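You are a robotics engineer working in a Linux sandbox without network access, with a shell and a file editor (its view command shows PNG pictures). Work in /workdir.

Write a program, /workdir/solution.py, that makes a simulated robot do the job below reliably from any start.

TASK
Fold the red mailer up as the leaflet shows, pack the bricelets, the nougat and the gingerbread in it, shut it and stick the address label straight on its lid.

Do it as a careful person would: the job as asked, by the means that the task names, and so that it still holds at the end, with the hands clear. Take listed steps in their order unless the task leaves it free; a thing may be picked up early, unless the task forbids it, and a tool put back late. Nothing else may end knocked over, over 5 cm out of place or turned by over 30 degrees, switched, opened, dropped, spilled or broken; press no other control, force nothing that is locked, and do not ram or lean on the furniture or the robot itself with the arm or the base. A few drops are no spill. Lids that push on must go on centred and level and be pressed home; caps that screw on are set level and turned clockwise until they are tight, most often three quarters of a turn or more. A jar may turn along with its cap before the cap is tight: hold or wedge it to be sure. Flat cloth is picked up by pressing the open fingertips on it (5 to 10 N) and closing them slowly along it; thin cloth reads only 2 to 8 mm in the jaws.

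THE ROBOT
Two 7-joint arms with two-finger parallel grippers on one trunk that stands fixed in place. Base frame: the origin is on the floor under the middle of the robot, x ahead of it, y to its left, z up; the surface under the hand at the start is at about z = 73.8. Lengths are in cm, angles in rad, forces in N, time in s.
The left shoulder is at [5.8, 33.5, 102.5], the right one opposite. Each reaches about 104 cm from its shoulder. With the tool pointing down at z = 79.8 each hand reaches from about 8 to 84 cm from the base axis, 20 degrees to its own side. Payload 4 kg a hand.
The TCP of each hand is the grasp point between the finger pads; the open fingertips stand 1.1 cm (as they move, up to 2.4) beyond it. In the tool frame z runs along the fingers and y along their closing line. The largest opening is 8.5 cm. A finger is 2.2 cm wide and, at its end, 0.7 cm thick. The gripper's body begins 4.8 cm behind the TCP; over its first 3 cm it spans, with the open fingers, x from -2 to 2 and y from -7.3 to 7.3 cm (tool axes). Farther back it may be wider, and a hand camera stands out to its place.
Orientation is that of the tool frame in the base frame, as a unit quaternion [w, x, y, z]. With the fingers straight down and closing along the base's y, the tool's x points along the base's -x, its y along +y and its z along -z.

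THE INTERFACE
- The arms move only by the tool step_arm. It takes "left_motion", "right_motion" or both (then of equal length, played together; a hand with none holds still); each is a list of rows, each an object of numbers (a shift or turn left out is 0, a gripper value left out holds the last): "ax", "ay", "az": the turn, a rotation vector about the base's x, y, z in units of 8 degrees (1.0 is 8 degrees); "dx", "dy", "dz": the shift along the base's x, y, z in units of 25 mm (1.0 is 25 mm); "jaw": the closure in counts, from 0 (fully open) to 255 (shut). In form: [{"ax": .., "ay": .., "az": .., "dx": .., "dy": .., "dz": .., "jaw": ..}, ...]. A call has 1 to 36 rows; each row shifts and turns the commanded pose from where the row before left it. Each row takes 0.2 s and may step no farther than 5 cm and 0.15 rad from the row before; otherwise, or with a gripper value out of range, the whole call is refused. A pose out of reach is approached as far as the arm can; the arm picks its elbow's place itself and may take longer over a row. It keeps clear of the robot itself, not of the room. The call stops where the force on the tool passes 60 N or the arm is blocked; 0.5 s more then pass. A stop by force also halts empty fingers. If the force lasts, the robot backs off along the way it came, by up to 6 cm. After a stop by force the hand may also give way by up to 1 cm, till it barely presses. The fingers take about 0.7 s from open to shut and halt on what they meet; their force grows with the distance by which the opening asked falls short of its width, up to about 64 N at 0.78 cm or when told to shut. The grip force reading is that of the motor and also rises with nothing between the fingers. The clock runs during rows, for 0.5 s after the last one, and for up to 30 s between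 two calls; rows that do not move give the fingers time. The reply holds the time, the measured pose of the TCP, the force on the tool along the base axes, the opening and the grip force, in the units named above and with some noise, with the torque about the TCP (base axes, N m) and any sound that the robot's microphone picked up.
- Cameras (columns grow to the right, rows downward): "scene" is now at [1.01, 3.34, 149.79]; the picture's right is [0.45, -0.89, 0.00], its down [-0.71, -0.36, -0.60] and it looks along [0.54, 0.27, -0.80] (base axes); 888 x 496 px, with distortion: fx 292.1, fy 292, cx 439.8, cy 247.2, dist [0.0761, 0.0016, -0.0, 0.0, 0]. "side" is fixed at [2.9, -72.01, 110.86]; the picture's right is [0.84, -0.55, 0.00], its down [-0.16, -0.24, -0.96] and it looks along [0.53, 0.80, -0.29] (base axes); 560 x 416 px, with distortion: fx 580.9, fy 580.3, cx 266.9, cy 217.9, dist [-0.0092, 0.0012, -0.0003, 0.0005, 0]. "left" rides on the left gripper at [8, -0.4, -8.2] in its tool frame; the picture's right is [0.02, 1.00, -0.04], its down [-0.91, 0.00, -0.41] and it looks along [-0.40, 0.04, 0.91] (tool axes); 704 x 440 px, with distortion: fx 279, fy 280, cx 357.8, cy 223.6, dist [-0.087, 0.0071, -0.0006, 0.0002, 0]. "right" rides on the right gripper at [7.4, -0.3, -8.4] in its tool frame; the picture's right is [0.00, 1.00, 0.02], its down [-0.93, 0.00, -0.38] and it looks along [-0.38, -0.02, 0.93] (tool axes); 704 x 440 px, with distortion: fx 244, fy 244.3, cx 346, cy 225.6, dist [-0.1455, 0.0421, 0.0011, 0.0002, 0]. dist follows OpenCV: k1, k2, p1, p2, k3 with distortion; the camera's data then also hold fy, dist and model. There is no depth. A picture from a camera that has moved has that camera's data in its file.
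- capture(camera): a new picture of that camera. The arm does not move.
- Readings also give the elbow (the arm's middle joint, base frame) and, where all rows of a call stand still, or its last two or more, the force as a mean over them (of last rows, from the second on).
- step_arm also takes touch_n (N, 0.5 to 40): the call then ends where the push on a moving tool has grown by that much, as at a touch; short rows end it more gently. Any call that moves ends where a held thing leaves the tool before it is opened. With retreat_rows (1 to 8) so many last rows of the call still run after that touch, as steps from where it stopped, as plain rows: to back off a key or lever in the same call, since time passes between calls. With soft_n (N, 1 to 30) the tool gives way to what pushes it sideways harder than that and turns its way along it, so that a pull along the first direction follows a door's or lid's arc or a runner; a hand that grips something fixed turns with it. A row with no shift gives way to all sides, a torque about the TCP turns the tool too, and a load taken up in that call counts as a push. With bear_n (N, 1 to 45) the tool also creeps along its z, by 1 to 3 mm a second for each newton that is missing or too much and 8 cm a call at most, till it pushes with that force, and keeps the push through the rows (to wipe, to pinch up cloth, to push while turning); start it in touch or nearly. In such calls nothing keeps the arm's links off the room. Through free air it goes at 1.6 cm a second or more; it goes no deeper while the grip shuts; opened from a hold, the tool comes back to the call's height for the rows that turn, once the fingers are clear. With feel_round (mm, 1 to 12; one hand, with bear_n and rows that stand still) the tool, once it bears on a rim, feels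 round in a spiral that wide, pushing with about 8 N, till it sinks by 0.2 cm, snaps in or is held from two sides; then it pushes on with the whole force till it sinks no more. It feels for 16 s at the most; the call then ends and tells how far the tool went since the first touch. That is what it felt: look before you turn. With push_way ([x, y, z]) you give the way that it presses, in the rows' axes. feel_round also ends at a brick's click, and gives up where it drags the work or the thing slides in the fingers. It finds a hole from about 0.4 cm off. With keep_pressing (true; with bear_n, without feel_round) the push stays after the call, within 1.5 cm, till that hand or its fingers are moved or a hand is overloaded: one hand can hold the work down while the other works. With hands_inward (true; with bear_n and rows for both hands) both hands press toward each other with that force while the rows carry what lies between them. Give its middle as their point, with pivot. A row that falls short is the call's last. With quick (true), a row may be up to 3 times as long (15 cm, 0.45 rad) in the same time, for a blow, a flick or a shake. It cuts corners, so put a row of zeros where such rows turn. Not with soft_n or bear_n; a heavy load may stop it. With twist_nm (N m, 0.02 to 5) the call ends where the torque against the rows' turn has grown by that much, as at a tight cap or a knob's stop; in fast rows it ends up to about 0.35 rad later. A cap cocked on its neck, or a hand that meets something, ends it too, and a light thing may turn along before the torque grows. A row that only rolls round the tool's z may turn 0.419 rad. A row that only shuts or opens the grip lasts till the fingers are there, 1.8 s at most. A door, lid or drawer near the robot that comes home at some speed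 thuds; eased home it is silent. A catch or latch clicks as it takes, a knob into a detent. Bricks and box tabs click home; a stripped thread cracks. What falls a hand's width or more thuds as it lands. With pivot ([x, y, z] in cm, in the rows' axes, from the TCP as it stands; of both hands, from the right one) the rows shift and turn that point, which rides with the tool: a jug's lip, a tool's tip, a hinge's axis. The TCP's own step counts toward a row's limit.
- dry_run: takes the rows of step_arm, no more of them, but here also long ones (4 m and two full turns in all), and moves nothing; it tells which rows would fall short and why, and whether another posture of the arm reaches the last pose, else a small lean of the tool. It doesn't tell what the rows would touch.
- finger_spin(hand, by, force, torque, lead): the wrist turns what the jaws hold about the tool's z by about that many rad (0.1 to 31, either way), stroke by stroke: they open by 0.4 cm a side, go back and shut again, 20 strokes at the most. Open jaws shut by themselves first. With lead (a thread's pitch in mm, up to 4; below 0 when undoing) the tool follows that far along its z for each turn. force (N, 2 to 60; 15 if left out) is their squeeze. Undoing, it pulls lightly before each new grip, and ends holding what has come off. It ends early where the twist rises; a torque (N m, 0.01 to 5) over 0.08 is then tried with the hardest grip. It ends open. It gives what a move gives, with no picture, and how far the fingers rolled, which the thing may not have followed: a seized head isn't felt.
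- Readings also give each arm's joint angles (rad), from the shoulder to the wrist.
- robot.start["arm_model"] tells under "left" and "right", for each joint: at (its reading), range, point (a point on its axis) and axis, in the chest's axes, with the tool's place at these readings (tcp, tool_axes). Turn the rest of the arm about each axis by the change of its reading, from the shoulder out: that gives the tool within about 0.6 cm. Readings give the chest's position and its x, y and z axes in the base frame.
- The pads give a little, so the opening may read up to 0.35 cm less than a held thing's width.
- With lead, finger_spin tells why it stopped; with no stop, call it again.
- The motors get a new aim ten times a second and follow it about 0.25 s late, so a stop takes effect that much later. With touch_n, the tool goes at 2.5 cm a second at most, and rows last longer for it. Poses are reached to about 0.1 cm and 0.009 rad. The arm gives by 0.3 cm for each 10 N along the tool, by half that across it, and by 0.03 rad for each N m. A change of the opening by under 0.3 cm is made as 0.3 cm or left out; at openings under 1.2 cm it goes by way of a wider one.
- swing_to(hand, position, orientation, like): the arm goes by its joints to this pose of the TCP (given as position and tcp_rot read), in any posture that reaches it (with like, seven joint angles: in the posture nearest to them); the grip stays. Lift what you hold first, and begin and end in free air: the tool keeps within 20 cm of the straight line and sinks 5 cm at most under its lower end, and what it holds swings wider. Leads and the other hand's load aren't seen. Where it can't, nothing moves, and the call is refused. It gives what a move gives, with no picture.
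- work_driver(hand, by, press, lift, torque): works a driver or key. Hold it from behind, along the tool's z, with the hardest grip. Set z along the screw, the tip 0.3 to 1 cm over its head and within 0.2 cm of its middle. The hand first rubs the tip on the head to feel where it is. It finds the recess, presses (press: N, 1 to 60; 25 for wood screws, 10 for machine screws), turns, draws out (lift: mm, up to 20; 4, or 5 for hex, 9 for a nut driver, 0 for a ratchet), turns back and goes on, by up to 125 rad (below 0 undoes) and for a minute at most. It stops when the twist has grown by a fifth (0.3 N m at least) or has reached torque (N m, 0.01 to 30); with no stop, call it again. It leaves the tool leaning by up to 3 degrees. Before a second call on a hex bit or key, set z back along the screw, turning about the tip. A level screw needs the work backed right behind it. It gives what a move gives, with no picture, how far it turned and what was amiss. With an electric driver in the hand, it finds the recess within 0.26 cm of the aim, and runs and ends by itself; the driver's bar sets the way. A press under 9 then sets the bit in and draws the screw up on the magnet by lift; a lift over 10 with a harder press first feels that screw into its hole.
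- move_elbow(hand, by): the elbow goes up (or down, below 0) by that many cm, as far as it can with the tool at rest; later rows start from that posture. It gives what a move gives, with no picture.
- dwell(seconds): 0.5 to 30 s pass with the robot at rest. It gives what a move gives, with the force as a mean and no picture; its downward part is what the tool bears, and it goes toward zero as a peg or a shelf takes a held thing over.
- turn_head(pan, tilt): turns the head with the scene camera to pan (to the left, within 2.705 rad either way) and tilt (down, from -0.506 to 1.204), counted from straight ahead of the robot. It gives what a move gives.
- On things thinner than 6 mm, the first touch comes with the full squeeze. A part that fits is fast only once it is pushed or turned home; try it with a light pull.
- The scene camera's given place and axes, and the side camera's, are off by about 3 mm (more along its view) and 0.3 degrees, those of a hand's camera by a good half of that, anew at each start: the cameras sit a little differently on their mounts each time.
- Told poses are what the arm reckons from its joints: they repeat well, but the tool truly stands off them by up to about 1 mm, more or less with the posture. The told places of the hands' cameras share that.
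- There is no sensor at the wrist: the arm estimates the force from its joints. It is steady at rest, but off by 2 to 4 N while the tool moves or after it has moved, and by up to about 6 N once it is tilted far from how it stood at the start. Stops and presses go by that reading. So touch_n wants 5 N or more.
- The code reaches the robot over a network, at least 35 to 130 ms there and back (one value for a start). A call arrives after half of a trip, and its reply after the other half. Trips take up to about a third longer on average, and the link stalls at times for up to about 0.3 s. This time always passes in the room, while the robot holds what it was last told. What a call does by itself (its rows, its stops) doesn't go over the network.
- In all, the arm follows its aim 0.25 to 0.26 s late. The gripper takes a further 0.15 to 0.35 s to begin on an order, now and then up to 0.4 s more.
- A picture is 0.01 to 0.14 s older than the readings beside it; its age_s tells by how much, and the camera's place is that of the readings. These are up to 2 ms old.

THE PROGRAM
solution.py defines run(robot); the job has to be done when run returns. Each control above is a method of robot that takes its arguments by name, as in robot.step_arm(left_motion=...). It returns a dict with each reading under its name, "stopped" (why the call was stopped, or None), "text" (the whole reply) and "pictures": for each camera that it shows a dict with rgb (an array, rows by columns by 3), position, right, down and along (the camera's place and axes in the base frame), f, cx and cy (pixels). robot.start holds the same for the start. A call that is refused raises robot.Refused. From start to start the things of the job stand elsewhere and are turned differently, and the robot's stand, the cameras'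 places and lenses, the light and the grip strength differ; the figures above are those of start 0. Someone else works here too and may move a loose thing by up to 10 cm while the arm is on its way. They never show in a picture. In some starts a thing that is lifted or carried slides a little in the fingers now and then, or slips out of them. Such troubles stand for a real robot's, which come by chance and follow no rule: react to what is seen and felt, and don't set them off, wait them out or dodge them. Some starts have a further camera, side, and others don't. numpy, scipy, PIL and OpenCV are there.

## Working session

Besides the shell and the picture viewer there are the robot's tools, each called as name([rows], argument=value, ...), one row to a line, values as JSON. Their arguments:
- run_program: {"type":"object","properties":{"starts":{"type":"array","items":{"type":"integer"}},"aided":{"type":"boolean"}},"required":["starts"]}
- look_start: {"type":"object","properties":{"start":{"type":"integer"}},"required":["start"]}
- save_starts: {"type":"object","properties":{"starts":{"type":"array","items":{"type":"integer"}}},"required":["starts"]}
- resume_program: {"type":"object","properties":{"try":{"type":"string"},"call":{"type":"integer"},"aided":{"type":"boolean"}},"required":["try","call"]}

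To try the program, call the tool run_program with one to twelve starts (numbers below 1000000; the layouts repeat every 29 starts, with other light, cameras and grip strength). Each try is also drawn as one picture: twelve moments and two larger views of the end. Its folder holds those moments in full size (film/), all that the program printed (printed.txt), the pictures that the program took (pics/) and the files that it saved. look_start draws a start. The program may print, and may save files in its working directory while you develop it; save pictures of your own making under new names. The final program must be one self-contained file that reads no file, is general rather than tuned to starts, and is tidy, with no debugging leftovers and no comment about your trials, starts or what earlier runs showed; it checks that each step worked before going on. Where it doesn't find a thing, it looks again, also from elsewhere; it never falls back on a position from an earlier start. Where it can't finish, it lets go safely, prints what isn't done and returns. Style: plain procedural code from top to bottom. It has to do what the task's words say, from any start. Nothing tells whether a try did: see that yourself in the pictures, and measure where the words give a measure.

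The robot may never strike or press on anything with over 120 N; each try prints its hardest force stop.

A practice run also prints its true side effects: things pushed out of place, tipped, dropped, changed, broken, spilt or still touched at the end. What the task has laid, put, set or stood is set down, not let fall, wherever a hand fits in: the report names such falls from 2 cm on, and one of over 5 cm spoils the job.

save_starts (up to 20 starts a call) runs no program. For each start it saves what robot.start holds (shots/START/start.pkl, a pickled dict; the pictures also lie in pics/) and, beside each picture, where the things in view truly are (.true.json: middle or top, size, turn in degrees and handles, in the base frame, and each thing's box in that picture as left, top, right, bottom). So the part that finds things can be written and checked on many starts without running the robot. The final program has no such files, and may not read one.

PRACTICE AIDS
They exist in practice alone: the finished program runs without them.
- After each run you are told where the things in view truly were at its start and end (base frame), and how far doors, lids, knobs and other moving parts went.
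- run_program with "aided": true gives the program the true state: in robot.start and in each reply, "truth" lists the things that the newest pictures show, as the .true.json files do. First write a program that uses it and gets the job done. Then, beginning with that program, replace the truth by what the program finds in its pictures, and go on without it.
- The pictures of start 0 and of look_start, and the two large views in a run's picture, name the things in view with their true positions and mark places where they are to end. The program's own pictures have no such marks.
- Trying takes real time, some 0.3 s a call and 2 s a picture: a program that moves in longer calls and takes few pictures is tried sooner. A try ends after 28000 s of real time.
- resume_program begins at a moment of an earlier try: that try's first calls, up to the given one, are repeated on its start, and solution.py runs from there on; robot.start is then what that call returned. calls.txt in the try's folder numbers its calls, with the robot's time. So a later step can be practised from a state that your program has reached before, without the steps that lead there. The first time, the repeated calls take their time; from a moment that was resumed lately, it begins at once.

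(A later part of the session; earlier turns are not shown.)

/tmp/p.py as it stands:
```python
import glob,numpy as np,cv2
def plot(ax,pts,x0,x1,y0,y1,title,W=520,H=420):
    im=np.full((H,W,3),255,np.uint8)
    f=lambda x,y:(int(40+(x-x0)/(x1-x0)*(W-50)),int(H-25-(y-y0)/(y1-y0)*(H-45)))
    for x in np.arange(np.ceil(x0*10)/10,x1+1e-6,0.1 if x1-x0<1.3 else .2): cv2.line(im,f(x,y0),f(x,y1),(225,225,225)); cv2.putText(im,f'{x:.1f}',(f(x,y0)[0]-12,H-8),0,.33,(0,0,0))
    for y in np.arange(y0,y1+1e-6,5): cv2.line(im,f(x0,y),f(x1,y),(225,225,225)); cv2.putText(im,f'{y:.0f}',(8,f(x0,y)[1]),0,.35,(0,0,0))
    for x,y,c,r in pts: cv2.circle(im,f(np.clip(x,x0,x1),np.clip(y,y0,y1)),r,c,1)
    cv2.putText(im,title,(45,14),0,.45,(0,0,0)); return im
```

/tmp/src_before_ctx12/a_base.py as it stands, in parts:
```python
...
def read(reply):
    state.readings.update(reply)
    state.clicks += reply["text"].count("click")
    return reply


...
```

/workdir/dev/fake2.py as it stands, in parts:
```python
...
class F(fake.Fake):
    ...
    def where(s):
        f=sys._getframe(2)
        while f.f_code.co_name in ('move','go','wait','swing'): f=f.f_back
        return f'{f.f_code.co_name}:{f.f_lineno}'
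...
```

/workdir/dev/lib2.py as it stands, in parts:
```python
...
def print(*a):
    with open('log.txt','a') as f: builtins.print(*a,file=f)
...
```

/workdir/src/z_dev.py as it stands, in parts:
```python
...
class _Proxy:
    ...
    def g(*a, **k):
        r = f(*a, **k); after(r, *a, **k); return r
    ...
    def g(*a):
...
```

run_program(starts=[30,76,127,121,116,118,120,72], aided=true)

```text
start 30: the program ran to its end; ended at 969 s after 802 calls; force stops 0; side effects: none; picture: runs/074_start30/film.png
truly, at the start (base frame, cm): red mailer middle [50.9, 1.7, 74.2], turned -77.0 degrees; bricelets middle [46.6, -37.8, 75.0], turned 49.0 degrees; red mailer inside top [51.3, 1.8, 74.3], turned -77.0 degrees; nougat middle [56.7, -30.3, 74.9], turned 131.0 degrees; gingerbread middle [70.6, -25.8, 74.9], turned 1.0 degrees; address label middle [56.0, 34.0, 81.6], turned -114.0 degrees; red mailer left back ear middle [57.2, 15.2, 74.2], turned to 0.0 degrees (shut 90.0, open 0.0); red mailer left outer wall middle [47.9, 14.3, 74.2], turned to -0.0 degrees (shut 90.0, open 0.0); red mailer right inner wall middle [55.6, -18.3, 74.2], turned to 0.0 degrees (shut 90.0, open 0.0); red mailer left wall top middle [47.0, 18.0, 74.2], turned to 0.0 degrees (shut 90.0, open 0.0); red mailer back wall middle [60.1, 3.9, 74.2], turned to -0.0 degrees (shut 90.0, open 0.0); red mailer right wall top middle [54.7, -14.6, 74.2], turned to 0.0 degrees (shut 90.0, open 0.0); red mailer right front ear middle [44.5, -11.8, 74.2], turned to -0.0 degrees (shut 90.0, open 0.0); red mailer left inner wall middle [46.2, 21.7, 74.2], turned to 0.0 degrees (shut 90.0, open 0.0); red mailer right outer wall middle [53.8, -10.9, 74.2], turned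 to -0.0 degrees (shut 90.0, open 0.0); red mailer left front ear middle [39.1, 11.0, 74.2], turned to -0.0 degrees (shut 90.0, open 0.0)
truly, at the end (base frame, cm): red mailer middle [50.9, 1.7, 74.2], turned -77.0 degrees; bricelets middle [46.2, -37.7, 75.0], turned 49.0 degrees; red mailer inside top [51.3, 1.8, 74.3], turned -77.0 degrees; nougat middle [56.2, -30.7, 74.9], turned 130.0 degrees; gingerbread middle [70.4, -25.2, 74.9], turned 1.0 degrees; address label middle [56.0, 34.0, 81.6], turned -114.0 degrees; red mailer right inner wall middle [55.6, -18.3, 74.2], turned to 0.0 degrees (shut 90.0, open 0.0); red mailer right wall top middle [54.7, -14.6, 74.2], turned to 0.0 degrees (shut 90.0, open 0.0); red mailer right back ear middle [62.6, -7.6, 74.2], turned to 0.0 degrees (shut 90.0, open 0.0); red mailer right lid wing middle [71.8, -4.9, 74.2], turned to 0.0 degrees (shut 90.0, open 0.0); label feeder middle [59.4, 32.5, 77.9], turned -114.0 degrees; red mailer right outer wall middle [53.8, -10.9, 74.2], turned to -0.0 degrees (shut 90.0, open 0.0); red mailer left inner wall middle [46.2, 21.7, 74.2], turned to 0.0 degrees (shut 90.0, open 0.0); red mailer left wall top middle [47.0, 18.0, 74.2], turned to 0.0 degrees (shut 90.0, open 0.0); red mailer left outer wall middle [47.9, 14.3, 74.2], turned to -0.0 degrees (shut 90.0, open 0.0); red mailer left back ear middle [57.2, 15.2, 74.2], turned to 0.0 degrees (shut 90.0, open 0.0)
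truly, parts that move: red mailer left back ear turns from 90 (shut) to 0 (open) degrees: 0 at the start, 0 to 0 on the way, 0 at the end; red mailer left outer wall turns from 90 (shut) to 0 (open) degrees: -0 at the start, -0 to -0 on the way, -0 at the end; red mailer right inner wall turns from 90 (shut) to 0 (open) degrees: 0 at the start, 0 to 0 on the way, 0 at the end; red mailer left wall top turns from 90 (shut) to 0 (open) degrees: 0 at the start, 0 to 0 on the way, 0 at the end; red mailer back wall turns from 90 (shut) to 0 (open) degrees: -0 at the start, -0 to -0 on the way, -0 at the end; red mailer right wall top turns from 90 (shut) to 0 (open) degrees: 0 at the start, 0 to 0 on the way, 0 at the end; red mailer right front ear turns from 90 (shut) to 0 (open) degrees: -0 at the start, -0 to -0 on the way, -0 at the end; red mailer left inner wall turns from 90 (shut) to 0 (open) degrees: 0 at the start, 0 to 0 on the way, 0 at the end
The mailer is folded, packed, shut and labelled.

start 76: the program ran to its end; ended at 993 s after 810 calls; force stops 0; side effects: gp nougat broken; picture: runs/074_start76/film.png
truly, at the start (base frame, cm): red mailer middle [39.2, 6.4, 74.6], turned -72.0 degrees; bricelets middle [33.9, -32.7, 75.4], turned -110.0 degrees; red mailer inside top [39.6, 6.6, 74.7], turned -72.0 degrees; nougat middle [46.4, -36.7, 75.4], turned -69.0 degrees; gingerbread middle [57.5, -27.5, 75.4], turned 111.0 degrees; address label middle [44.7, 40.0, 82.1], turned -108.0 degrees; red mailer lid middle [57.0, 12.3, 74.6], turned to 0.0 degrees (shut 90.0, open 0.0); red mailer back wall middle [48.2, 9.4, 74.6], turned to -0.0 degrees (shut 90.0, open 0.0); red mailer left lid wing middle [53.6, 23.0, 74.6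], turned to 0.0 degrees (shut 90.0, open 0.0); red mailer left back ear middle [44.4, 20.5, 74.6], turned to 0.0 degrees (shut 90.0, open 0.0); red mailer tuck flap middle [65.6, 15.1, 74.6], turned to -0.0 degrees (shut 90.0, open 0.0); red mailer right lid wing middle [60.6, 1.6, 74.6], turned to 0.0 degrees (shut 90.0, open 0.0); red mailer right back ear middle [51.7, -1.8, 74.6], turned to 0.0 degrees (shut 90.0, open 0.0); red mailer left outer wall middle [35.2, 18.7, 74.6], turned to -0.0 degrees (shut 90.0, open 0.0); red mailer right outer wall middle [43.2, -5.9, 74.6], turned to -0.0 degrees (shut 90.0, open 0.0); red mailer left wall top middle [34.0, 22.4, 74.6], turned to 0.0 degrees (shut 90.0, open 0.0)
truly, at the end (base frame, cm): red mailer middle [39.2, 6.4, 74.7], turned -72.0 degrees; bricelets middle [30.2, -40.7, 75.4], turned -110.0 degrees; red mailer inside top [39.6, 6.6, 74.8], turned -72.0 degrees; nougat middle [45.9, -36.8, 75.4], turned -69.0 degrees; gingerbread middle [57.0, -27.5, 75.4], turned 111.0 degrees; address label middle [44.7, 40.0, 82.1], turned -108.0 degrees; red mailer right inner wall middle [45.6, -13.1, 74.7], turned to -0.0 degrees (shut 90.0, open 0.0); label feeder middle [48.3, 38.9, 78.3], turned -108.0 degrees; red mailer right wall top middle [44.4, -9.5, 74.7], turned to -0.0 degrees (shut 90.0, open 0.0); red mailer left lid wing middle [53.6, 23.0, 74.7], turned to 0.0 degrees (shut 90.0, open 0.0); red mailer right outer wall middle [43.2, -5.9, 74.7], turned to 0.0 degrees (shut 90.0, open 0.0); red mailer left back ear middle [44.4, 20.5, 74.7], turned to 0.0 degrees (shut 90.0, open 0.0); red mailer right back ear middle [51.7, -1.8, 74.7], turned to 0.0 degrees (shut 90.0, open 0.0); red mailer left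 inner wall middle [32.8, 26.0, 74.7], turned to -0.0 degrees (shut 90.0, open 0.0); red mailer left wall top middle [33.9, 22.4, 74.7], turned to -0.0 degrees (shut 90.0, open 0.0); red mailer right lid wing middle [60.6, 1.6, 74.7], turned to 0.0 degrees (shut 90.0, open 0.0)
truly, parts that move: red mailer lid turns from 90 (shut) to 0 (open) degrees: 0 at the start, 0 to 0 on the way, 0 at the end; red mailer back wall turns from 90 (shut) to 0 (open) degrees: -0 at the start, -0 to -0 on the way, -0 at the end; red mailer left lid wing turns from 90 (shut) to 0 (open) degrees: 0 at the start, 0 to 0 on the way, 0 at the end; red mailer left back ear turns from 90 (shut) to 0 (open) degrees: 0 at the start, 0 to 0 on the way, 0 at the end; red mailer tuck flap turns from 90 (shut) to 0 (open) degrees: -0 at the start, -0 to -0 on the way, 0 at the end; red mailer right lid wing turns from 90 (shut) to 0 (open) degrees: 0 at the start, 0 to 0 on the way, 0 at the end; red mailer right back ear turns from 90 (shut) to 0 (open) degrees: 0 at the start, 0 to 0 on the way, 0 at the end; red mailer left outer wall turns from 90 (shut) to 0 (open) degrees: -0 at the start, -0 to -0 on the way, 0 at the end
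The mailer is folded, packed, shut and labelled.

start 127: the program ran to its end; ended at 1044 s after 805 calls; force stops 0; side effects: gp wafers broken; gp ginger broken; picture: runs/074_start127/film.png
truly, at the start (base frame, cm): red mailer middle [40.8, 0.8, 73.3], turned -42.0 degrees; bricelets middle [37.3, -37.5, 74.1], turned -167.0 degrees; red mailer inside top [41.1, 1.1, 73.4], turned -42.0 degrees; nougat middle [47.5, -32.9, 74.0], turned -87.0 degrees; gingerbread middle [58.5, -29.9, 74.0], turned 169.0 degrees; address label middle [38.3, 37.5, 80.7], turned -69.0 degrees; red mailer back wall middle [47.2, 7.8, 73.3], turned to -0.0 degrees (shut 90.0, open 0.0); red mailer lid middle [53.5, 14.7, 73.3], turned to 0.0 degrees (shut 90.0, open 0.0); red mailer right lid wing middle [61.8, 7.2, 73.3], turned to 0.0 degrees (shut 90.0, open 0.0); red mailer right back ear middle [55.8, -0.2, 73.3], turned to 0.0 degrees (shut 90.0, open 0.0); red mailer tuck flap middle [59.6, 21.4, 73.3], turned to -0.0 degrees (shut 90.0, open 0.0); red mailer right outer wall middle [50.4, -7.9, 73.3], turned to -0.0 degrees (shut 90.0, open 0.0); red mailer left lid wing middle [45.2, 22.3, 73.3], turned to 0.0 degrees (shut 90.0, open 0.0); red mailer left back ear middle [38.4, 15.6, 73.3], turned to 0.0 degrees (shut 90.0, open 0.0); red mailer right wall top middle [53.3, -10.5, 73.3], turned to 0.0 degrees (shut 90.0, open 0.0); red mailer right inner wall middle [56.0, -13.0, 73.3], turned to 0.0 degrees (shut 90.0, open 0.0)
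truly, at the end (base frame, cm): red mailer middle [40.9, 0.8, 73.3], turned -42.0 degrees; bricelets middle [37.1, -36.9, 74.1], turned -167.0 degrees; red mailer inside top [41.1, 1.1, 73.4], turned -42.0 degrees; nougat middle [46.8, -32.9, 74.0], turned -87.0 degrees; gingerbread middle [58.4, -30.6, 74.0], turned 169.0 degrees; address label middle [38.3, 37.5, 80.7], turned -69.0 degrees; red mailer right inner wall middle [56.1, -13.1, 73.3], turned to -0.0 degrees (shut 90.0, open 0.0); red mailer right wall top middle [53.3, -10.5, 73.3], turned to -0.0 degrees (shut 90.0, open 0.0); red mailer right front ear middle [43.3, -14.0, 73.3], turned to 0.0 degrees (shut 90.0, open 0.0); label feeder middle [41.8, 38.9, 77.0], turned -69.0 degrees; red mailer right outer wall middle [50.4, -7.9, 73.3], turned to 0.0 degrees (shut 90.0, open 0.0); red mailer left lid wing middle [45.3, 22.3, 73.3], turned to 0.0 degrees (shut 90.0, open 0.0); red mailer tuck flap middle [59.6, 21.3, 73.3], turned to 0.0 degrees (shut 90.0, open 0.0); red mailer lid middle [53.5, 14.7, 73.3], turned to 0.0 degrees (shut 90.0, open 0.0); red mailer right back ear middle [55.8, -0.2, 73.3], turned to 0.0 degrees (shut 90.0, open 0.0); red mailer left back ear middle [38.5, 15.5, 73.3], turned to 0.0 degrees (shut 90.0, open 0.0)
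truly, parts that move: red mailer back wall turns from 90 (shut) to 0 (open) degrees: -0 at the start, -0 to -0 on the way, -0 at the end; red mailer lid turns from 90 (shut) to 0 (open) degrees: 0 at the start, 0 to 0 on the way, 0 at the end; red mailer right lid wing turns from 90 (shut) to 0 (open) degrees: 0 at the start, 0 to 0 on the way, 0 at the end; red mailer right back ear turns from 90 (shut) to 0 (open) degrees: 0 at the start, 0 to 0 on the way, 0 at the end; red mailer tuck flap turns from 90 (shut) to 0 (open) degrees: -0 at the start, -0 to -0 on the way, 0 at the end; red mailer right outer wall turns from 90 (shut) to 0 (open) degrees: -0 at the start, -0 to -0 on the way, 0 at the end; red mailer left lid wing turns from 90 (shut) to 0 (open) degrees: 0 at the start, 0 to 0 on the way, 0 at the end; red mailer left back ear turns from 90 (shut) to 0 (open) degrees: 0 at the start, 0 to 0 on the way, 0 at the end
The mailer is folded, packed, shut and labelled.

start 121: the program ran to its end; ended at 998 s after 802 calls; force stops 0; side effects: gp nougat broken; picture: runs/074_start121/film.png
truly, at the start (base frame, cm): red mailer middle [45.9, 5.8, 73.5], turned -64.0 degrees; bricelets middle [44.4, -33.2, 74.3], turned 59.0 degrees; red mailer inside top [46.3, 5.9, 73.6], turned -64.0 degrees; nougat middle [54.7, -27.4, 74.2], turned -74.0 degrees; gingerbread middle [63.7, -30.4, 74.2], turned -114.0 degrees; address label middle [51.4, 39.2, 81.0], turned -88.0 degrees; red mailer back wall middle [54.4, 10.0, 73.5], turned to -0.0 degrees (shut 90.0, open 0.0); red mailer left back ear middle [49.0, 20.4, 73.5], turned to 0.0 degrees (shut 90.0, open 0.0); red mailer lid middle [62.7, 14.1, 73.5], turned to 0.0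 degrees (shut 90.0, open 0.0); red mailer left lid wing middle [57.8, 24.2, 73.5], turned to 0.0 degrees (shut 90.0, open 0.0); red mailer left outer wall middle [40.1, 17.3, 73.5], turned to -0.0 degrees (shut 90.0, open 0.0); red mailer left wall top middle [38.4, 20.8, 73.5], turned to 0.0 degrees (shut 90.0, open 0.0); red mailer right back ear middle [59.4, -0.6, 73.5], turned to 0.0 degrees (shut 90.0, open 0.0); red mailer left inner wall middle [36.8, 24.2, 73.5], turned to 0.0 degrees (shut 90.0, open 0.0); red mailer tuck flap middle [70.8, 18.1, 73.5], turned to -0.0 degrees (shut 90.0, open 0.0); red mailer right lid wing middle [67.8, 4.1, 73.5], turned to 0.0 degrees (shut 90.0, open 0.0)
truly, at the end (base frame, cm): red mailer middle [45.9, 5.8, 73.6], turned -64.0 degrees; bricelets middle [43.9, -32.9, 74.3], turned 59.0 degrees; red mailer inside top [46.3, 6.0, 73.7], turned -64.0 degrees; nougat middle [54.2, -27.6, 74.2], turned -74.0 degrees; gingerbread middle [63.1, -30.3, 74.2], turned -114.0 degrees; address label middle [51.4, 39.2, 81.0], turned -88.0 degrees; red mailer right inner wall middle [55.1, -12.6, 73.6], turned to -0.0 degrees (shut 90.0, open 0.0); label feeder middle [55.1, 39.4, 77.2], turned -88.0 degrees; red mailer right wall top middle [53.4, -9.2, 73.6], turned to -0.0 degrees (shut 90.0, open 0.0); red mailer left back ear middle [49.0, 20.4, 73.6], turned to 0.0 degrees (shut 90.0, open 0.0); red mailer left lid wing middle [57.8, 24.2, 73.6], turned to 0.0 degrees (shut 90.0, open 0.0); red mailer right outer wall middle [51.7, -5.8, 73.6], turned to 0.0 degrees (shut 90.0, open 0.0); red mailer left inner wall middle [36.8, 24.2, 73.6], turned to -0.0 degrees (shut 90.0, open 0.0); red mailer left wall top middle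 [38.4, 20.8, 73.6], turned to -0.0 degrees (shut 90.0, open 0.0); red mailer right front ear middle [42.8, -8.8, 73.6], turned to 0.0 degrees (shut 90.0, open 0.0); red mailer left outer wall middle [40.2, 17.4, 73.6], turned to 0.0 degrees (shut 90.0, open 0.0)
truly, parts that move: red mailer back wall turns from 90 (shut) to 0 (open) degrees: -0 at the start, -0 to -0 on the way, -0 at the end; red mailer left back ear turns from 90 (shut) to 0 (open) degrees: 0 at the start, 0 to 0 on the way, 0 at the end; red mailer lid turns from 90 (shut) to 0 (open) degrees: 0 at the start, 0 to 0 on the way, 0 at the end; red mailer left lid wing turns from 90 (shut) to 0 (open) degrees: 0 at the start, 0 to 0 on the way, 0 at the end; red mailer left outer wall turns from 90 (shut) to 0 (open) degrees: -0 at the start, -0 to -0 on the way, 0 at the end; red mailer left wall top turns from 90 (shut) to 0 (open) degrees: 0 at the start, 0 to 0 on the way, -0 at the end; red mailer right back ear turns from 90 (shut) to 0 (open) degrees: 0 at the start, 0 to 0 on the way, 0 at the end; red mailer left inner wall turns from 90 (shut) to 0 (open) degrees: 0 at the start, 0 to 0 on the way, -0 at the end
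The mailer is folded, packed, shut and labelled.

start 116: the program ran to its end; ended at 977 s after 802 calls; force stops 0; side effects: gp wafers broken; gp nougat broken; gp ginger broken; picture: runs/074_start116/film.png
truly, at the start (base frame, cm): red mailer middle [41.3, 10.6, 73.9], turned -86.0 degrees; bricelets middle [34.7, -22.1, 74.6], turned -73.0 degrees; red mailer inside top [41.7, 10.7, 74.0], turned -86.0 degrees; nougat middle [46.8, -25.9, 74.6], turned 56.0 degrees; gingerbread middle [57.8, -21.2, 74.6], turned 56.0 degrees; address label middle [48.0, 40.5, 81.3], turned -64.0 degrees; red mailer right inner wall middle [42.6, -9.9, 73.9], turned to 0.0 degrees (shut 90.0, open 0.0); red mailer right wall top middle [42.4, -6.1, 73.9], turned to 0.0 degrees (shut 90.0, open 0.0); red mailer left outer wall middle [40.4, 23.6, 73.9], turned to -0.0 degrees (shut 90.0, open 0.0); red mailer right outer wall middle [42.1, -2.3, 73.9], turned to -0.0 degrees (shut 90.0, open 0.0); red mailer left wall top middle [40.2, 27.4, 73.9], turned to 0.0 degrees (shut 90.0, open 0.0); red mailer right back ear middle [51.3, -0.5, 73.9], turned to 0.0 degrees (shut 90.0, open 0.0); red mailer left back ear middle [49.8, 22.9, 73.9], turned to 0.0 degrees (shut 90.0, open 0.0); red mailer left front ear middle [31.3, 21.7, 73.9], turned to -0.0 degrees (shut 90.0, open 0.0); red mailer left inner wall middle [40.0, 31.1, 73.9], turned to 0.0 degrees (shut 90.0, open 0.0); red mailer back wall middle [50.7, 11.2, 73.9], turned to -0.0 degrees (shut 90.0, open 0.0)
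truly, at the end (base frame, cm): red mailer middle [41.3, 10.6, 73.9], turned -86.0 degrees; bricelets middle [34.2, -22.2, 74.6], turned -73.0 degrees; red mailer inside top [41.7, 10.7, 74.0], turned -86.0 degrees; nougat middle [46.4, -25.7, 74.6], turned 56.0 degrees; gingerbread middle [57.6, -20.8, 74.6], turned 56.0 degrees; address label middle [48.0, 40.5, 81.3], turned -64.0 degrees; red mailer right inner wall middle [42.6, -9.9, 73.9], turned to -0.0 degrees (shut 90.0, open 0.0); red mailer right wall top middle [42.4, -6.1, 73.9], turned to -0.0 degrees (shut 90.0, open 0.0); red mailer right back ear middle [51.3, -0.4, 73.9], turned to 0.0 degrees (shut 90.0, open 0.0); red mailer right lid wing middle [60.8, 0.6, 73.9], turned to 0.0 degrees (shut 90.0, open 0.0); label feeder middle [51.4, 42.2, 77.5], turned -64.0 degrees; red mailer right outer wall middle [42.1, -2.3, 73.9], turned to 0.0 degrees (shut 90.0, open 0.0); red mailer left back ear middle [49.8, 22.9, 73.9], turned to 0.0 degrees (shut 90.0, open 0.0); red mailer left inner wall middle [40.0, 31.2, 73.9], turned to -0.0 degrees (shut 90.0, open 0.0); red mailer left wall top middle [40.2, 27.4, 73.9], turned to -0.0 degrees (shut 90.0, open 0.0); red mailer left outer wall middle [40.4, 23.6, 73.9], turned to 0.0 degrees (shut 90.0, open 0.0)
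truly, parts that move: red mailer right inner wall turns from 90 (shut) to 0 (open) degrees: 0 at the start, 0 to 0 on the way, -0 at the end; red mailer right wall top turns from 90 (shut) to 0 (open) degrees: 0 at the start, 0 to 0 on the way, -0 at the end; red mailer left outer wall turns from 90 (shut) to 0 (open) degrees: -0 at the start, -0 to -0 on the way, 0 at the end; red mailer right outer wall turns from 90 (shut) to 0 (open) degrees: -0 at the start, -0 to -0 on the way, 0 at the end; red mailer left wall top turns from 90 (shut) to 0 (open) degrees: 0 at the start, 0 to 0 on the way, -0 at the end; red mailer right back ear turns from 90 (shut) to 0 (open) degrees: 0 at the start, 0 to 0 on the way, 0 at the end; red mailer left back ear turns from 90 (shut) to 0 (open) degrees: 0 at the start, 0 to 0 on the way, 0 at the end; red mailer left front ear turns from 90 (shut) to 0 (open) degrees: -0 at the start, -0 to -0 on the way, 0 at the end
The mailer is folded, packed, shut and labelled.

start 118: the program ran to its end; ended at 952 s after 802 calls; force stops 0; side effects: gp wafers broken; gp ginger broken; picture: runs/074_start118/film.png
truly, at the start (base frame, cm): red mailer middle [49.1, -9.3, 75.0], turned -109.0 degrees; bricelets middle [42.6, -31.4, 76.0], turned 1.0 degrees; red mailer inside top [49.5, -9.4, 75.1], turned -109.0 degrees; nougat middle [59.8, -35.7, 75.7], turned 103.0 degrees; gingerbread middle [70.1, -37.6, 75.7], turned -128.0 degrees; address label middle [47.0, 33.5, 82.4], turned -98.0 degrees; red mailer right inner wall middle [42.4, -28.8, 75.0], turned to -0.1 degrees (shut 90.0, open 0.0); red mailer right wall top middle [43.7, -25.2, 75.0], turned to -0.1 degrees (shut 90.0, open 0.0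); red mailer left front ear middle [44.1, 4.8, 75.0], turned to -0.0 degrees (shut 90.0, open 0.0); red mailer right outer wall middle [44.9, -21.6, 75.0], turned to 0.1 degrees (shut 90.0, open 0.0); red mailer front wall middle [40.2, -6.3, 75.0], turned to 0.0 degrees (shut 90.0, open 0.0); red mailer right back ear middle [54.1, -23.4, 75.0], turned to 0.0 degrees (shut 90.0, open 0.0); red mailer right front ear middle [36.5, -17.4, 75.0], turned to 0.0 degrees (shut 90.0, open 0.0); red mailer left outer wall middle [53.3, 2.9, 75.0], turned to 0.0 degrees (shut 90.0, open 0.0); red mailer left wall top middle [54.5, 6.6, 75.0], turned to -0.0 degrees (shut 90.0, open 0.0); red mailer right lid wing middle [63.3, -26.0, 75.0], turned to 0.0 degrees (shut 90.0, open 0.0)
truly, at the end (base frame, cm): red mailer middle [49.3, -8.8, 75.0], turned -109.0 degrees; bricelets middle [42.8, -30.9, 76.0], turned 1.0 degrees; red mailer inside top [49.7, -8.9, 75.1], turned -109.0 degrees; nougat middle [59.3, -35.9, 75.7], turned 103.0 degrees; gingerbread middle [69.8, -37.3, 75.7], turned -129.0 degrees; address label middle [47.0, 33.5, 82.4], turned -98.0 degrees; red mailer right lid wing middle [63.5, -25.5, 75.0], turned to 0.0 degrees (shut 90.0, open 0.0); label feeder middle [50.7, 33.0, 78.7], turned -98.0 degrees; red mailer tuck flap middle [75.6, -17.8, 75.0], turned to -0.0 degrees (shut 90.0, open 0.0); red mailer right back ear middle [54.3, -22.9, 75.0], turned to 0.0 degrees (shut 90.0, open 0.0); red mailer lid middle [67.1, -14.9, 75.0], turned to 0.1 degrees (shut 90.0, open 0.0); red mailer back wall middle [58.3, -11.8, 75.0], turned to -0.0 degrees (shut 90.0, open 0.0); red mailer right inner wall middle [42.6, -28.2, 75.0], turned to 0.0 degrees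 (shut 90.0, open 0.0); red mailer right wall top middle [43.9, -24.6, 75.0], turned to -0.0 degrees (shut 90.0, open 0.0); red mailer right outer wall middle [45.1, -21.0, 75.0], turned to -0.0 degrees (shut 90.0, open 0.0); red mailer left inner wall middle [56.0, 10.7, 75.0], turned to -0.0 degrees (shut 90.0, open 0.0)
truly, parts that move: red mailer right inner wall turns from 90 (shut) to 0 (open) degrees: -0.1 at the start, -0.1 to -0 on the way, 0 at the end; red mailer right wall top turns from 90 (shut) to 0 (open) degrees: -0.1 at the start, -0.1 to -0 on the way, -0 at the end; red mailer left front ear turns from 90 (shut) to 0 (open) degrees: -0 at the start, -0 to -0 on the way, 0 at the end; red mailer right outer wall turns from 90 (shut) to 0 (open) degrees: 0.1 at the start, 0 to 0.1 on the way, -0 at the end; red mailer front wall turns from 90 (shut) to 0 (open) degrees: 0 at the start, 0 to 0.2 on the way, 0.2 at the end; red mailer right back ear turns from 90 (shut) to 0 (open) degrees: 0 at the start, 0 to 0 on the way, 0 at the end; red mailer right front ear turns from 90 (shut) to 0 (open) degrees: 0 at the start, 0 to 0 on the way, 0 at the end; red mailer left outer wall turns from 90 (shut) to 0 (open) degrees: 0 at the start, 0 to 0 on the way, 0 at the end
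The mailer is folded, packed, shut and labelled.

start 120: the program ran to its end; ended at 982 s after 810 calls; force stops 0; side effects: gp wafers broken; gp nougat broken; gp ginger broken; picture: runs/074_start120/film.png
truly, at the start (base frame, cm): red mailer middle [41.5, -4.6, 74.7], turned -120.0 degrees; bricelets middle [30.1, -39.3, 75.5], turned 134.0 degrees; red mailer inside top [41.8, -4.8, 74.8], turned -120.0 degrees; nougat middle [39.8, -35.6, 75.4], turned -85.0 degrees; gingerbread middle [51.1, -35.3, 75.4], turned -29.0 degrees; address label middle [52.1, 29.3, 82.1], turned -81.0 degrees; red mailer left outer wall middle [47.9, 6.6, 74.7], turned to -0.0 degrees (shut 90.0, open 0.0); red mailer left wall top middle [49.8, 9.9, 74.7], turned to 0.0 degrees (shut 90.0, open 0.0); red mailer left front ear middle [39.2, 10.2, 74.7], turned to -0.0 degrees (shut 90.0, open 0.0); red mailer left inner wall middle [51.7, 13.2, 74.7], turned to 0.0 degrees (shut 90.0, open 0.0); red mailer left back ear middle [55.3, 0.9, 74.7], turned to 0.0 degrees (shut 90.0, open 0.0); red mailer front wall middle [33.3, 0.1, 74.7], turned to 0.0 degrees (shut 90.0, open 0.0); red mailer back wall middle [49.7, -9.3, 74.7], turned to -0.0 degrees (shut 90.0, open 0.0); label feeder middle [55.8, 29.8, 78.4], turned -81.0 degrees; red mailer left lid wing middle [63.4, -4.3, 74.7], turned to 0.0 degrees (shut 90.0, open 0.0); red mailer lid middle [57.7, -14.0, 74.7], turned to 0.0 degrees (shut 90.0, open 0.0)
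truly, at the end (base frame, cm): red mailer middle [41.5, -4.6, 74.7], turned -120.0 degrees; bricelets middle [31.6, -49.1, 75.5], turned 134.0 degrees; red mailer inside top [41.8, -4.8, 74.8], turned -120.0 degrees; nougat middle [39.4, -35.5, 75.4], turned -85.0 degrees; gingerbread middle [50.9, -35.8, 75.4], turned -29.0 degrees; address label middle [52.1, 29.3, 82.1], turned -81.0 degrees; red mailer right lid wing middle [52.2, -23.8, 74.7], turned to 0.0 degrees (shut 90.0, open 0.0); red mailer right back ear middle [43.7, -19.4, 74.7], turned to 0.0 degrees (shut 90.0, open 0.0); label feeder middle [55.8, 29.8, 78.4], turned -81.0 degrees; red mailer tuck flap middle [65.6, -18.5, 74.7], turned to 0.0 degrees (shut 90.0, open 0.0); red mailer lid middle [57.7, -14.0, 74.7], turned to -0.0 degrees (shut 90.0, open 0.0); red mailer right inner wall middle [31.2, -22.4, 74.7], turned to -0.0 degrees (shut 90.0, open 0.0); red mailer right wall top middle [33.1, -19.2, 74.7], turned to -0.0 degrees (shut 90.0, open 0.0); red mailer right outer wall middle [35.0, -15.9, 74.7], turned to 0.0 degrees (shut 90.0, open 0.0); red mailer back wall middle [49.7, -9.3, 74.7], turned to 0.0 degrees (shut 90.0, open 0.0); red mailer left inner wall middle [51.7, 13.2, 74.7], turned to -0.0 degrees (shut 90.0, open 0.0)
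truly, parts that move: red mailer left outer wall turns from 90 (shut) to 0 (open) degrees: -0 at the start, -0 to -0 on the way, 0 at the end; red mailer left wall top turns from 90 (shut) to 0 (open) degrees: 0 at the start, 0 to 0 on the way, -0 at the end; red mailer left front ear turns from 90 (shut) to 0 (open) degrees: -0 at the start, -0 to -0 on the way, -0 at the end; red mailer left inner wall turns from 90 (shut) to 0 (open) degrees: 0 at the start, 0 to 0 on the way, -0 at the end; red mailer left back ear turns from 90 (shut) to 0 (open) degrees: 0 at the start, 0 to 0 on the way, 0 at the end; red mailer front wall turns from 90 (shut) to 0 (open) degrees: 0 at the start, 0 to 0 on the way, 0 at the end; red mailer back wall turns from 90 (shut) to 0 (open) degrees: -0 at the start, -0 to -0 on the way, 0 at the end; red mailer left lid wing turns from 90 (shut) to 0 (open) degrees: 0 at the start, 0 to 0 on the way, 0 at the end
The mailer is folded, packed, shut and labelled.

start 72: the program ran to its end; ended at 1002 s after 802 calls; force stops 0; side effects: gp wafers broken; gp nougat broken; gp ginger broken; picture: runs/074_start72/film.png
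truly, at the start (base frame, cm): red mailer middle [48.5, -14.8, 74.7], turned -71.0 degrees; bricelets middle [39.5, -47.5, 75.4], turned -137.0 degrees; red mailer inside top [48.9, -14.7, 74.8], turned -71.0 degrees; nougat middle [51.4, -49.0, 75.4], turned -92.0 degrees; gingerbread middle [59.1, -43.1, 75.4], turned -108.0 degrees; address label middle [53.8, 22.5, 82.1], turned -80.0 degrees; red mailer left front ear middle [35.9, -6.7, 74.7], turned to -0.0 degrees (shut 90.0, open 0.0); red mailer left outer wall middle [44.3, -2.5, 74.7], turned to -0.0 degrees (shut 90.0, open 0.0); red mailer left wall top middle [43.1, 1.1, 74.7], turned to 0.0 degrees (shut 90.0, open 0.0); red mailer left inner wall middle [41.9, 4.7, 74.7], turned to 0.0 degrees (shut 90.0, open 0.0); red mailer right inner wall middle [55.1, -34.3, 74.7], turned to 0.0 degrees (shut 90.0, open 0.0); red mailer front wall middle [39.6, -17.8, 74.7], turned to 0.0 degrees (shut 90.0, open 0.0); red mailer right wall top middle [53.9, -30.7, 74.7], turned to 0.0 degrees (shut 90.0, open 0.0); red mailer left back ear middle [53.5, -0.7, 74.7], turned to 0.0 degrees (shut 90.0, open 0.0); red mailer right front ear middle [43.4, -28.9, 74.7], turned to -0.0 degrees (shut 90.0, open 0.0); red mailer right outer wall middle [52.6, -27.0, 74.7], turned to -0.0 degrees (shut 90.0, open 0.0)
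truly, at the end (base frame, cm): red mailer middle [48.5, -14.8, 74.7], turned -71.0 degrees; bricelets middle [39.1, -47.0, 75.4], turned -137.0 degrees; red mailer inside top [48.9, -14.7, 74.8], turned -71.0 degrees; nougat middle [51.0, -48.9, 75.4], turned -92.0 degrees; gingerbread middle [58.7, -43.0, 75.4], turned -108.0 degrees; address label middle [53.8, 22.5, 82.1], turned -80.0 degrees; red mailer right inner wall middle [55.1, -34.2, 74.7], turned to -0.0 degrees (shut 90.0, open 0.0); red mailer right wall top middle [53.9, -30.7, 74.7], turned to -0.0 degrees (shut 90.0, open 0.0); red mailer right outer wall middle [52.6, -27.0, 74.7], turned to 0.0 degrees (shut 90.0, open 0.0); red mailer right back ear middle [61.0, -22.9, 74.7], turned to 0.0 degrees (shut 90.0, open 0.0); label feeder middle [57.5, 23.1, 78.3], turned -80.0 degrees; red mailer right front ear middle [43.4, -28.9, 74.7], turned to 0.0 degrees (shut 90.0, open 0.0); red mailer right lid wing middle [69.9, -19.4, 74.7], turned to 0.0 degrees (shut 90.0, open 0.0); red mailer back wall middle [57.4, -11.7, 74.7], turned to -0.0 degrees (shut 90.0, open 0.0); red mailer front wall middle [39.6, -17.8, 74.7], turned to 0.0 degrees (shut 90.0, open 0.0); red mailer lid middle [66.3, -8.7, 74.7], turned to 0.0 degrees (shut 90.0, open 0.0)
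truly, parts that move: red mailer left front ear turns from 90 (shut) to 0 (open) degrees: -0 at the start, -0 to -0 on the way, 0 at the end; red mailer left outer wall turns from 90 (shut) to 0 (open) degrees: -0 at the start, -0 to -0 on the way, 0 at the end; red mailer left wall top turns from 90 (shut) to 0 (open) degrees: 0 at the start, 0 to 0 on the way, -0 at the end; red mailer left inner wall turns from 90 (shut) to 0 (open) degrees: 0 at the start, 0 to 0 on the way, -0 at the end; red mailer right inner wall turns from 90 (shut) to 0 (open) degrees: 0 at the start, 0 to 0 on the way, -0 at the end; red mailer front wall turns from 90 (shut) to 0 (open) degrees: 0 at the start, 0 to 0 on the way, 0 at the end; red mailer right wall top turns from 90 (shut) to 0 (open) degrees: 0 at the start, 0 to 0 on the way, -0 at the end; red mailer left back ear turns from 90 (shut) to 0 (open) degrees: 0 at the start, 0 to 0 on the way, 0 at the end
The mailer is folded, packed, shut and labelled.
```

```bash
cd /workdir && cp /tmp/p.py dev/plot.py && cat > /tmp/q.py <<'E'
exec(open('/tmp/p.py').read())
ims=[];C={0:(0,0,255),1:(0,160,0),2:(255,0,0)}
for s in (30,76,127,121,116,118,120,72):
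    L=open(f'runs/074_start{s}/log.txt').read().split('\n')
    E=np.array([[float(x) for x in l.split()[1:]] for l in L if l.startswith('EXP')])
    # name k c mode D W pg pF pc g F crack dt
    pts=[];print(s,[l for l in L if l.startswith('FMAX')][0].split()[2],end=': ')
    for n in range(3):
        e=E[E[:,0]==n]; cr=np.where(e[:,11]>0)[0]; e=e[:cr[0]+1] if len(cr) else e
        for r in e:
            pts.append((r[9]-(r[5]-r[4])+np.random.uniform(-.004,.004),r[10],C[r[3]],6 if r[11] else 2))
            if r[11] or r[10]>8+70*(r[9]-(r[5]-r[4])): print(f"[{'bng'[n]}{r[1]:.0f} c{r[2]} m{r[3]:.0f} D{r[4]} e{r[9]-r[5]+r[4]:.2f} F{r[10]:.0f} t{r[12]}{'C'*int(r[11])}]",end='')
    print()
    ims.append(plot(0,pts,-.2,.3,0,35,f'start {s}: F vs gap-asked',400,380))
cv2.imwrite('v/g.png',np.vstack([np.hstack(ims[:4]),np.hstack(ims[4:])]))
E
python3 /tmp/q.py
```

```text
30 58.3: [b5 c0.36 m0 D0.2 e0.17 F28 t1.0][b90 c1.1 m0 D0.19 e0.16 F26 t1.2]
76 61.6: [b1 c0.6 m1 D0.19 e-0.09 F61 t1.4][n0 c0.36 m0 D0.13 e-0.31 F45 t1.3C][g18 c0.36 m1 D0.11 e-0.07 F62 t1.3][g97 c1.1 m1 D0.27 e0.01 F67 t1.4]
127 66.7: [b1 c0.6 m1 D0.19 e0.07 F0 t2.0C][n10 c0.36 m0 D0.24 e-0.03 F10 t1.4][g1 c1.1 m0 D0.22 e-0.23 F39 t1.3]
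121 46.0: [b41 c0.6 m1 D0.16 e0.07 F22 t1.4][n9 c0.6 m1 D0.15 e-0.32 F37 t1.4C][g23 c0.36 m0 D0.29 e0.02 F35 t1.0]
116 64.9: [b1 c0.6 m1 D0.19 e-0.04 F1 t2.0C][n3 c0.36 m1 D0.27 e-0.21 F16 t1.8C][g9 c0.36 m2 D0.24 e0.09 F0 t1.7C]
118 65.9: [b0 c0.6 m2 D0.27 e0.15 F0 t2.0C][n3 c0.36 m1 D0.27 e-0.07 F9 t1.4][g0 c0.36 m0 D0.25 e-0.71 F16 t1.4C]
120 50.1: [b3 c1.1 m1 D0.22 e-0.22 F31 t1.2][n7 c0.36 m1 D0.2 e-0.01 F10 t1.3][n29 c1.1 m1 D0.29 e0.02 F0 t1.9C][g0 c0.36 m0 D0.25 e-0.46 F28 t1.3C]
72 56.0: [b3 c1.1 m1 D0.22 e0.01 F0 t2.1C][n0 c0.36 m0 D0.13 e-0.48 F28 t1.3C][g7 c0.36 m0 D0.2 e0.05 F1 t2.1C]
```

View /workdir/v/g.png

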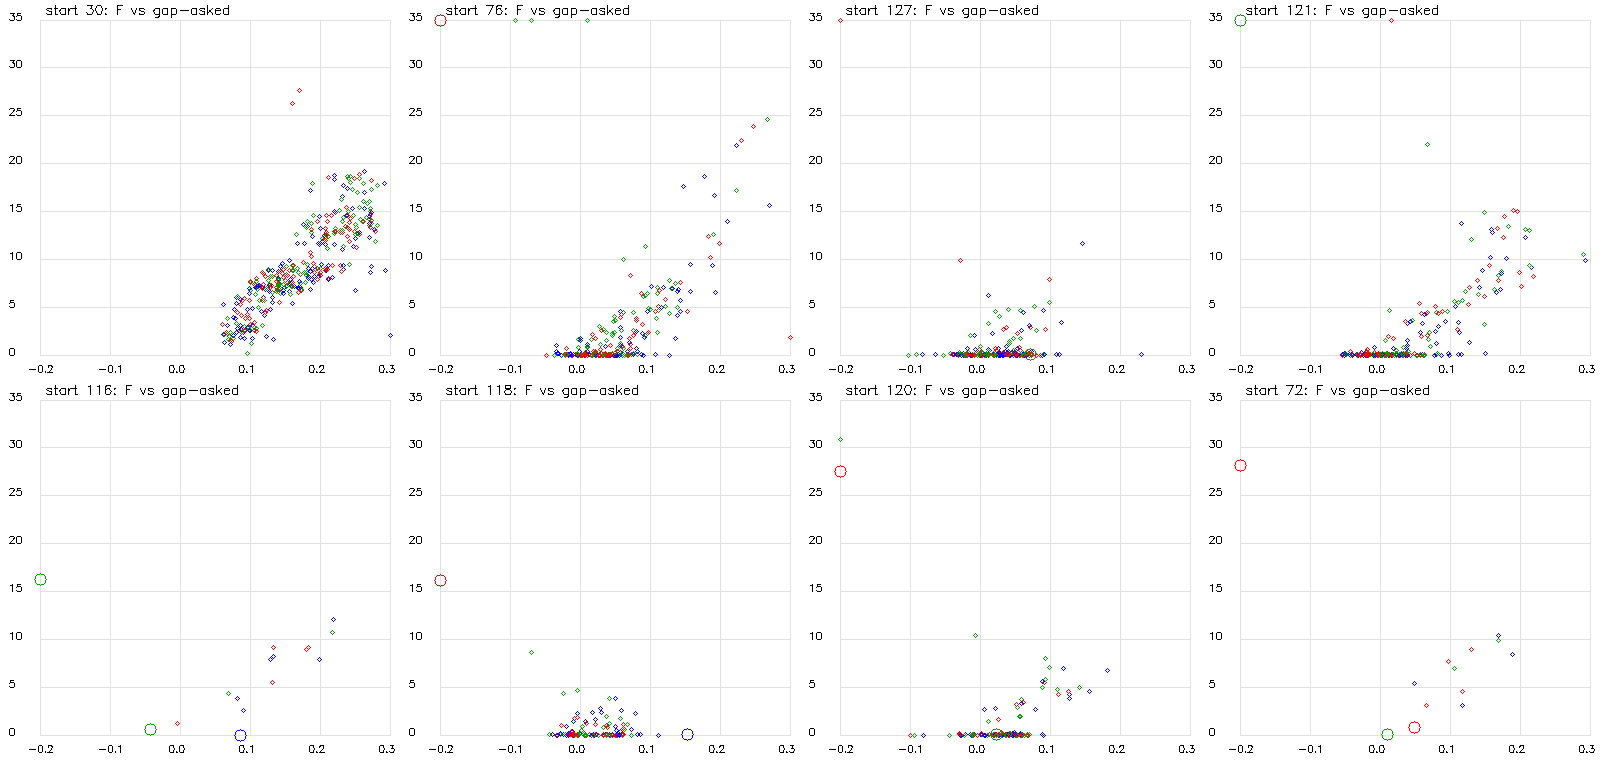

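```bash
cd /workdir; cat > /tmp/q.py <<'E'
import numpy as np
for s in (76,127,121,116,118,120,72):
    L=open(f'runs/074_start{s}/log.txt').read().split('\n')
    E=np.array([[float(x) for x in l.split()[1:]] for l in L if l.startswith('EXP')])
    for n in range(3):
        e=E[E[:,0]==n]; err=e[:,9]-e[:,5]+e[:,4]
        ev=np.where((e[:,11]>0)|(e[:,10]>8+70*err)|((e[:,12]>1.7)&(e[:,3]<2)))[0]
        if not len(ev): continue
        k=ev[0]; D=e[k,4]; f=[l.split() for l in L if l.startswith('FIRST '+'bng'[n])][0]
        near=sorted(sorted([(e[i,4],err[i],e[i,10]) for i in range(k)],key=lambda a:abs(a[0]-D))[:5])
        print(s,'bng'[n],f"first sq{float(f[3])-float(f[4]):.2f}/{f[5]}",f"EV k{k} D{D} c{e[k,2]} m{e[k,3]:.0f} |",*[f"{a:.2f}:{b:.2f}/{c:.1f}".replace('0.','.') for a,b,c in near])
L=open(f'runs/074_start30/log.txt').read().split('\n')
E=np.array([[float(x) for x in l.split()[1:]] for l in L if l.startswith('EXP')])
exec(open('/tmp/p.py').read());C={0.36:(0,0,255),.6:(0,160,0),1.1:(255,0,0)}
cv2.imwrite('v/g.png',np.hstack([plot(0,[(r[4]+np.random.uniform(-.002,.002),r[10],C[r[2]],2+2*int(r[3]==2)) for r in E[E[:,0]==n]],.05,.32,0,30,f'30 carton {n}: F vs depth') for n in range(3)]))
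E
python3 /tmp/q.py
```

```text
76 b first sq0.04/13.4 EV k1 D0.19 c0.6 m1 | .27:.19/16.7
76 n first sq0.04/13.3 EV k0 D0.13 c0.36 m0 |
76 g first sq0.02/20.2 EV k17 D0.24 c0.36 m1 | .21:.19/12.6 .22:.20/11.6 .23:.21/14.0 .24:.22/21.9 .25:.23/22.4
127 b first sq0.07/5.7 EV k1 D0.19 c0.6 m1 | .27:.15/11.6
127 n first sq0.22/9.3 EV k10 D0.24 c0.36 m0 | .22:.07/2.9 .22:.07/3.1 .23:.06/4.4 .26:.09/4.7 .27:.10/5.5
127 g first sq0.15/6.7 EV k1 D0.22 c1.1 m0 | .25:.10/7.9
121 b first sq0.09/13.5 EV k41 D0.16 c0.6 m1 | .15:.10/4.5 .16:.11/3.4 .16:.11/5.6 .17:.12/5.7 .18:.13/7.1
121 n first sq0.08/11.4 EV k9 D0.15 c0.6 m1 | .10:.06/5.4 .11:.07/2.3 .13:.09/4.5 .20:.12/6.6 .22:.14/7.1
121 g first sq0.00/10.8 EV k23 D0.29 c0.36 m0 | .24:.16/13.1 .25:.17/13.2 .27:.19/15.1 .29:.29/9.9 .29:.29/1.5
116 b first sq0.07/7.5 EV k1 D0.19 c0.6 m1 | .27:.20/7.9
116 n first sq0.21/7.6 EV k3 D0.27 c0.36 m1 | .13:.00/1.2 .22:.09/2.6 .23:.08/3.8
116 g first sq0.07/10.9 EV k9 D0.24 c0.36 m2 | .20:.13/9.1 .22:.18/8.9 .25:.18/9.1 .29:.22/1.7 .29:.22/12.1
118 b first sq0.16/7.6 EV k0 D0.27 c0.6 m2 |
118 n first sq0.22/7.5 EV k3 D0.27 c0.36 m1 | .13:-.01/1.7 .22:.08/2.2 .23:.05/3.8
118 g first sq0.16/6.6 EV k0 D0.25 c0.36 m0 |
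120 b first sq0.09/9.1 EV k3 D0.22 c1.1 m1 | .12:.06/3.4 .19:.10/7.1 .27:.18/6.7
120 n first sq0.17/9.4 EV k7 D0.2 c0.36 m1 | .13:.03/1.6 .22:.09/5.5 .22:.09/5.6 .23:.13/3.8 .27:.14/5.0
120 g first sq0.15/11.5 EV k0 D0.25 c0.36 m0 |
72 b first sq0.08/10.1 EV k3 D0.22 c1.1 m1 | .12:.07/3.1 .19:.11/6.9 .27:.19/8.4
72 n first sq0.07/6.5 EV k0 D0.13 c0.36 m0 |
72 g first sq0.15/17.5 EV k7 D0.2 c0.36 m0 | .17:.05/5.4 .17:.12/3.1 .17:.12/4.5 .22:.10/7.7 .25:.13/8.9
```

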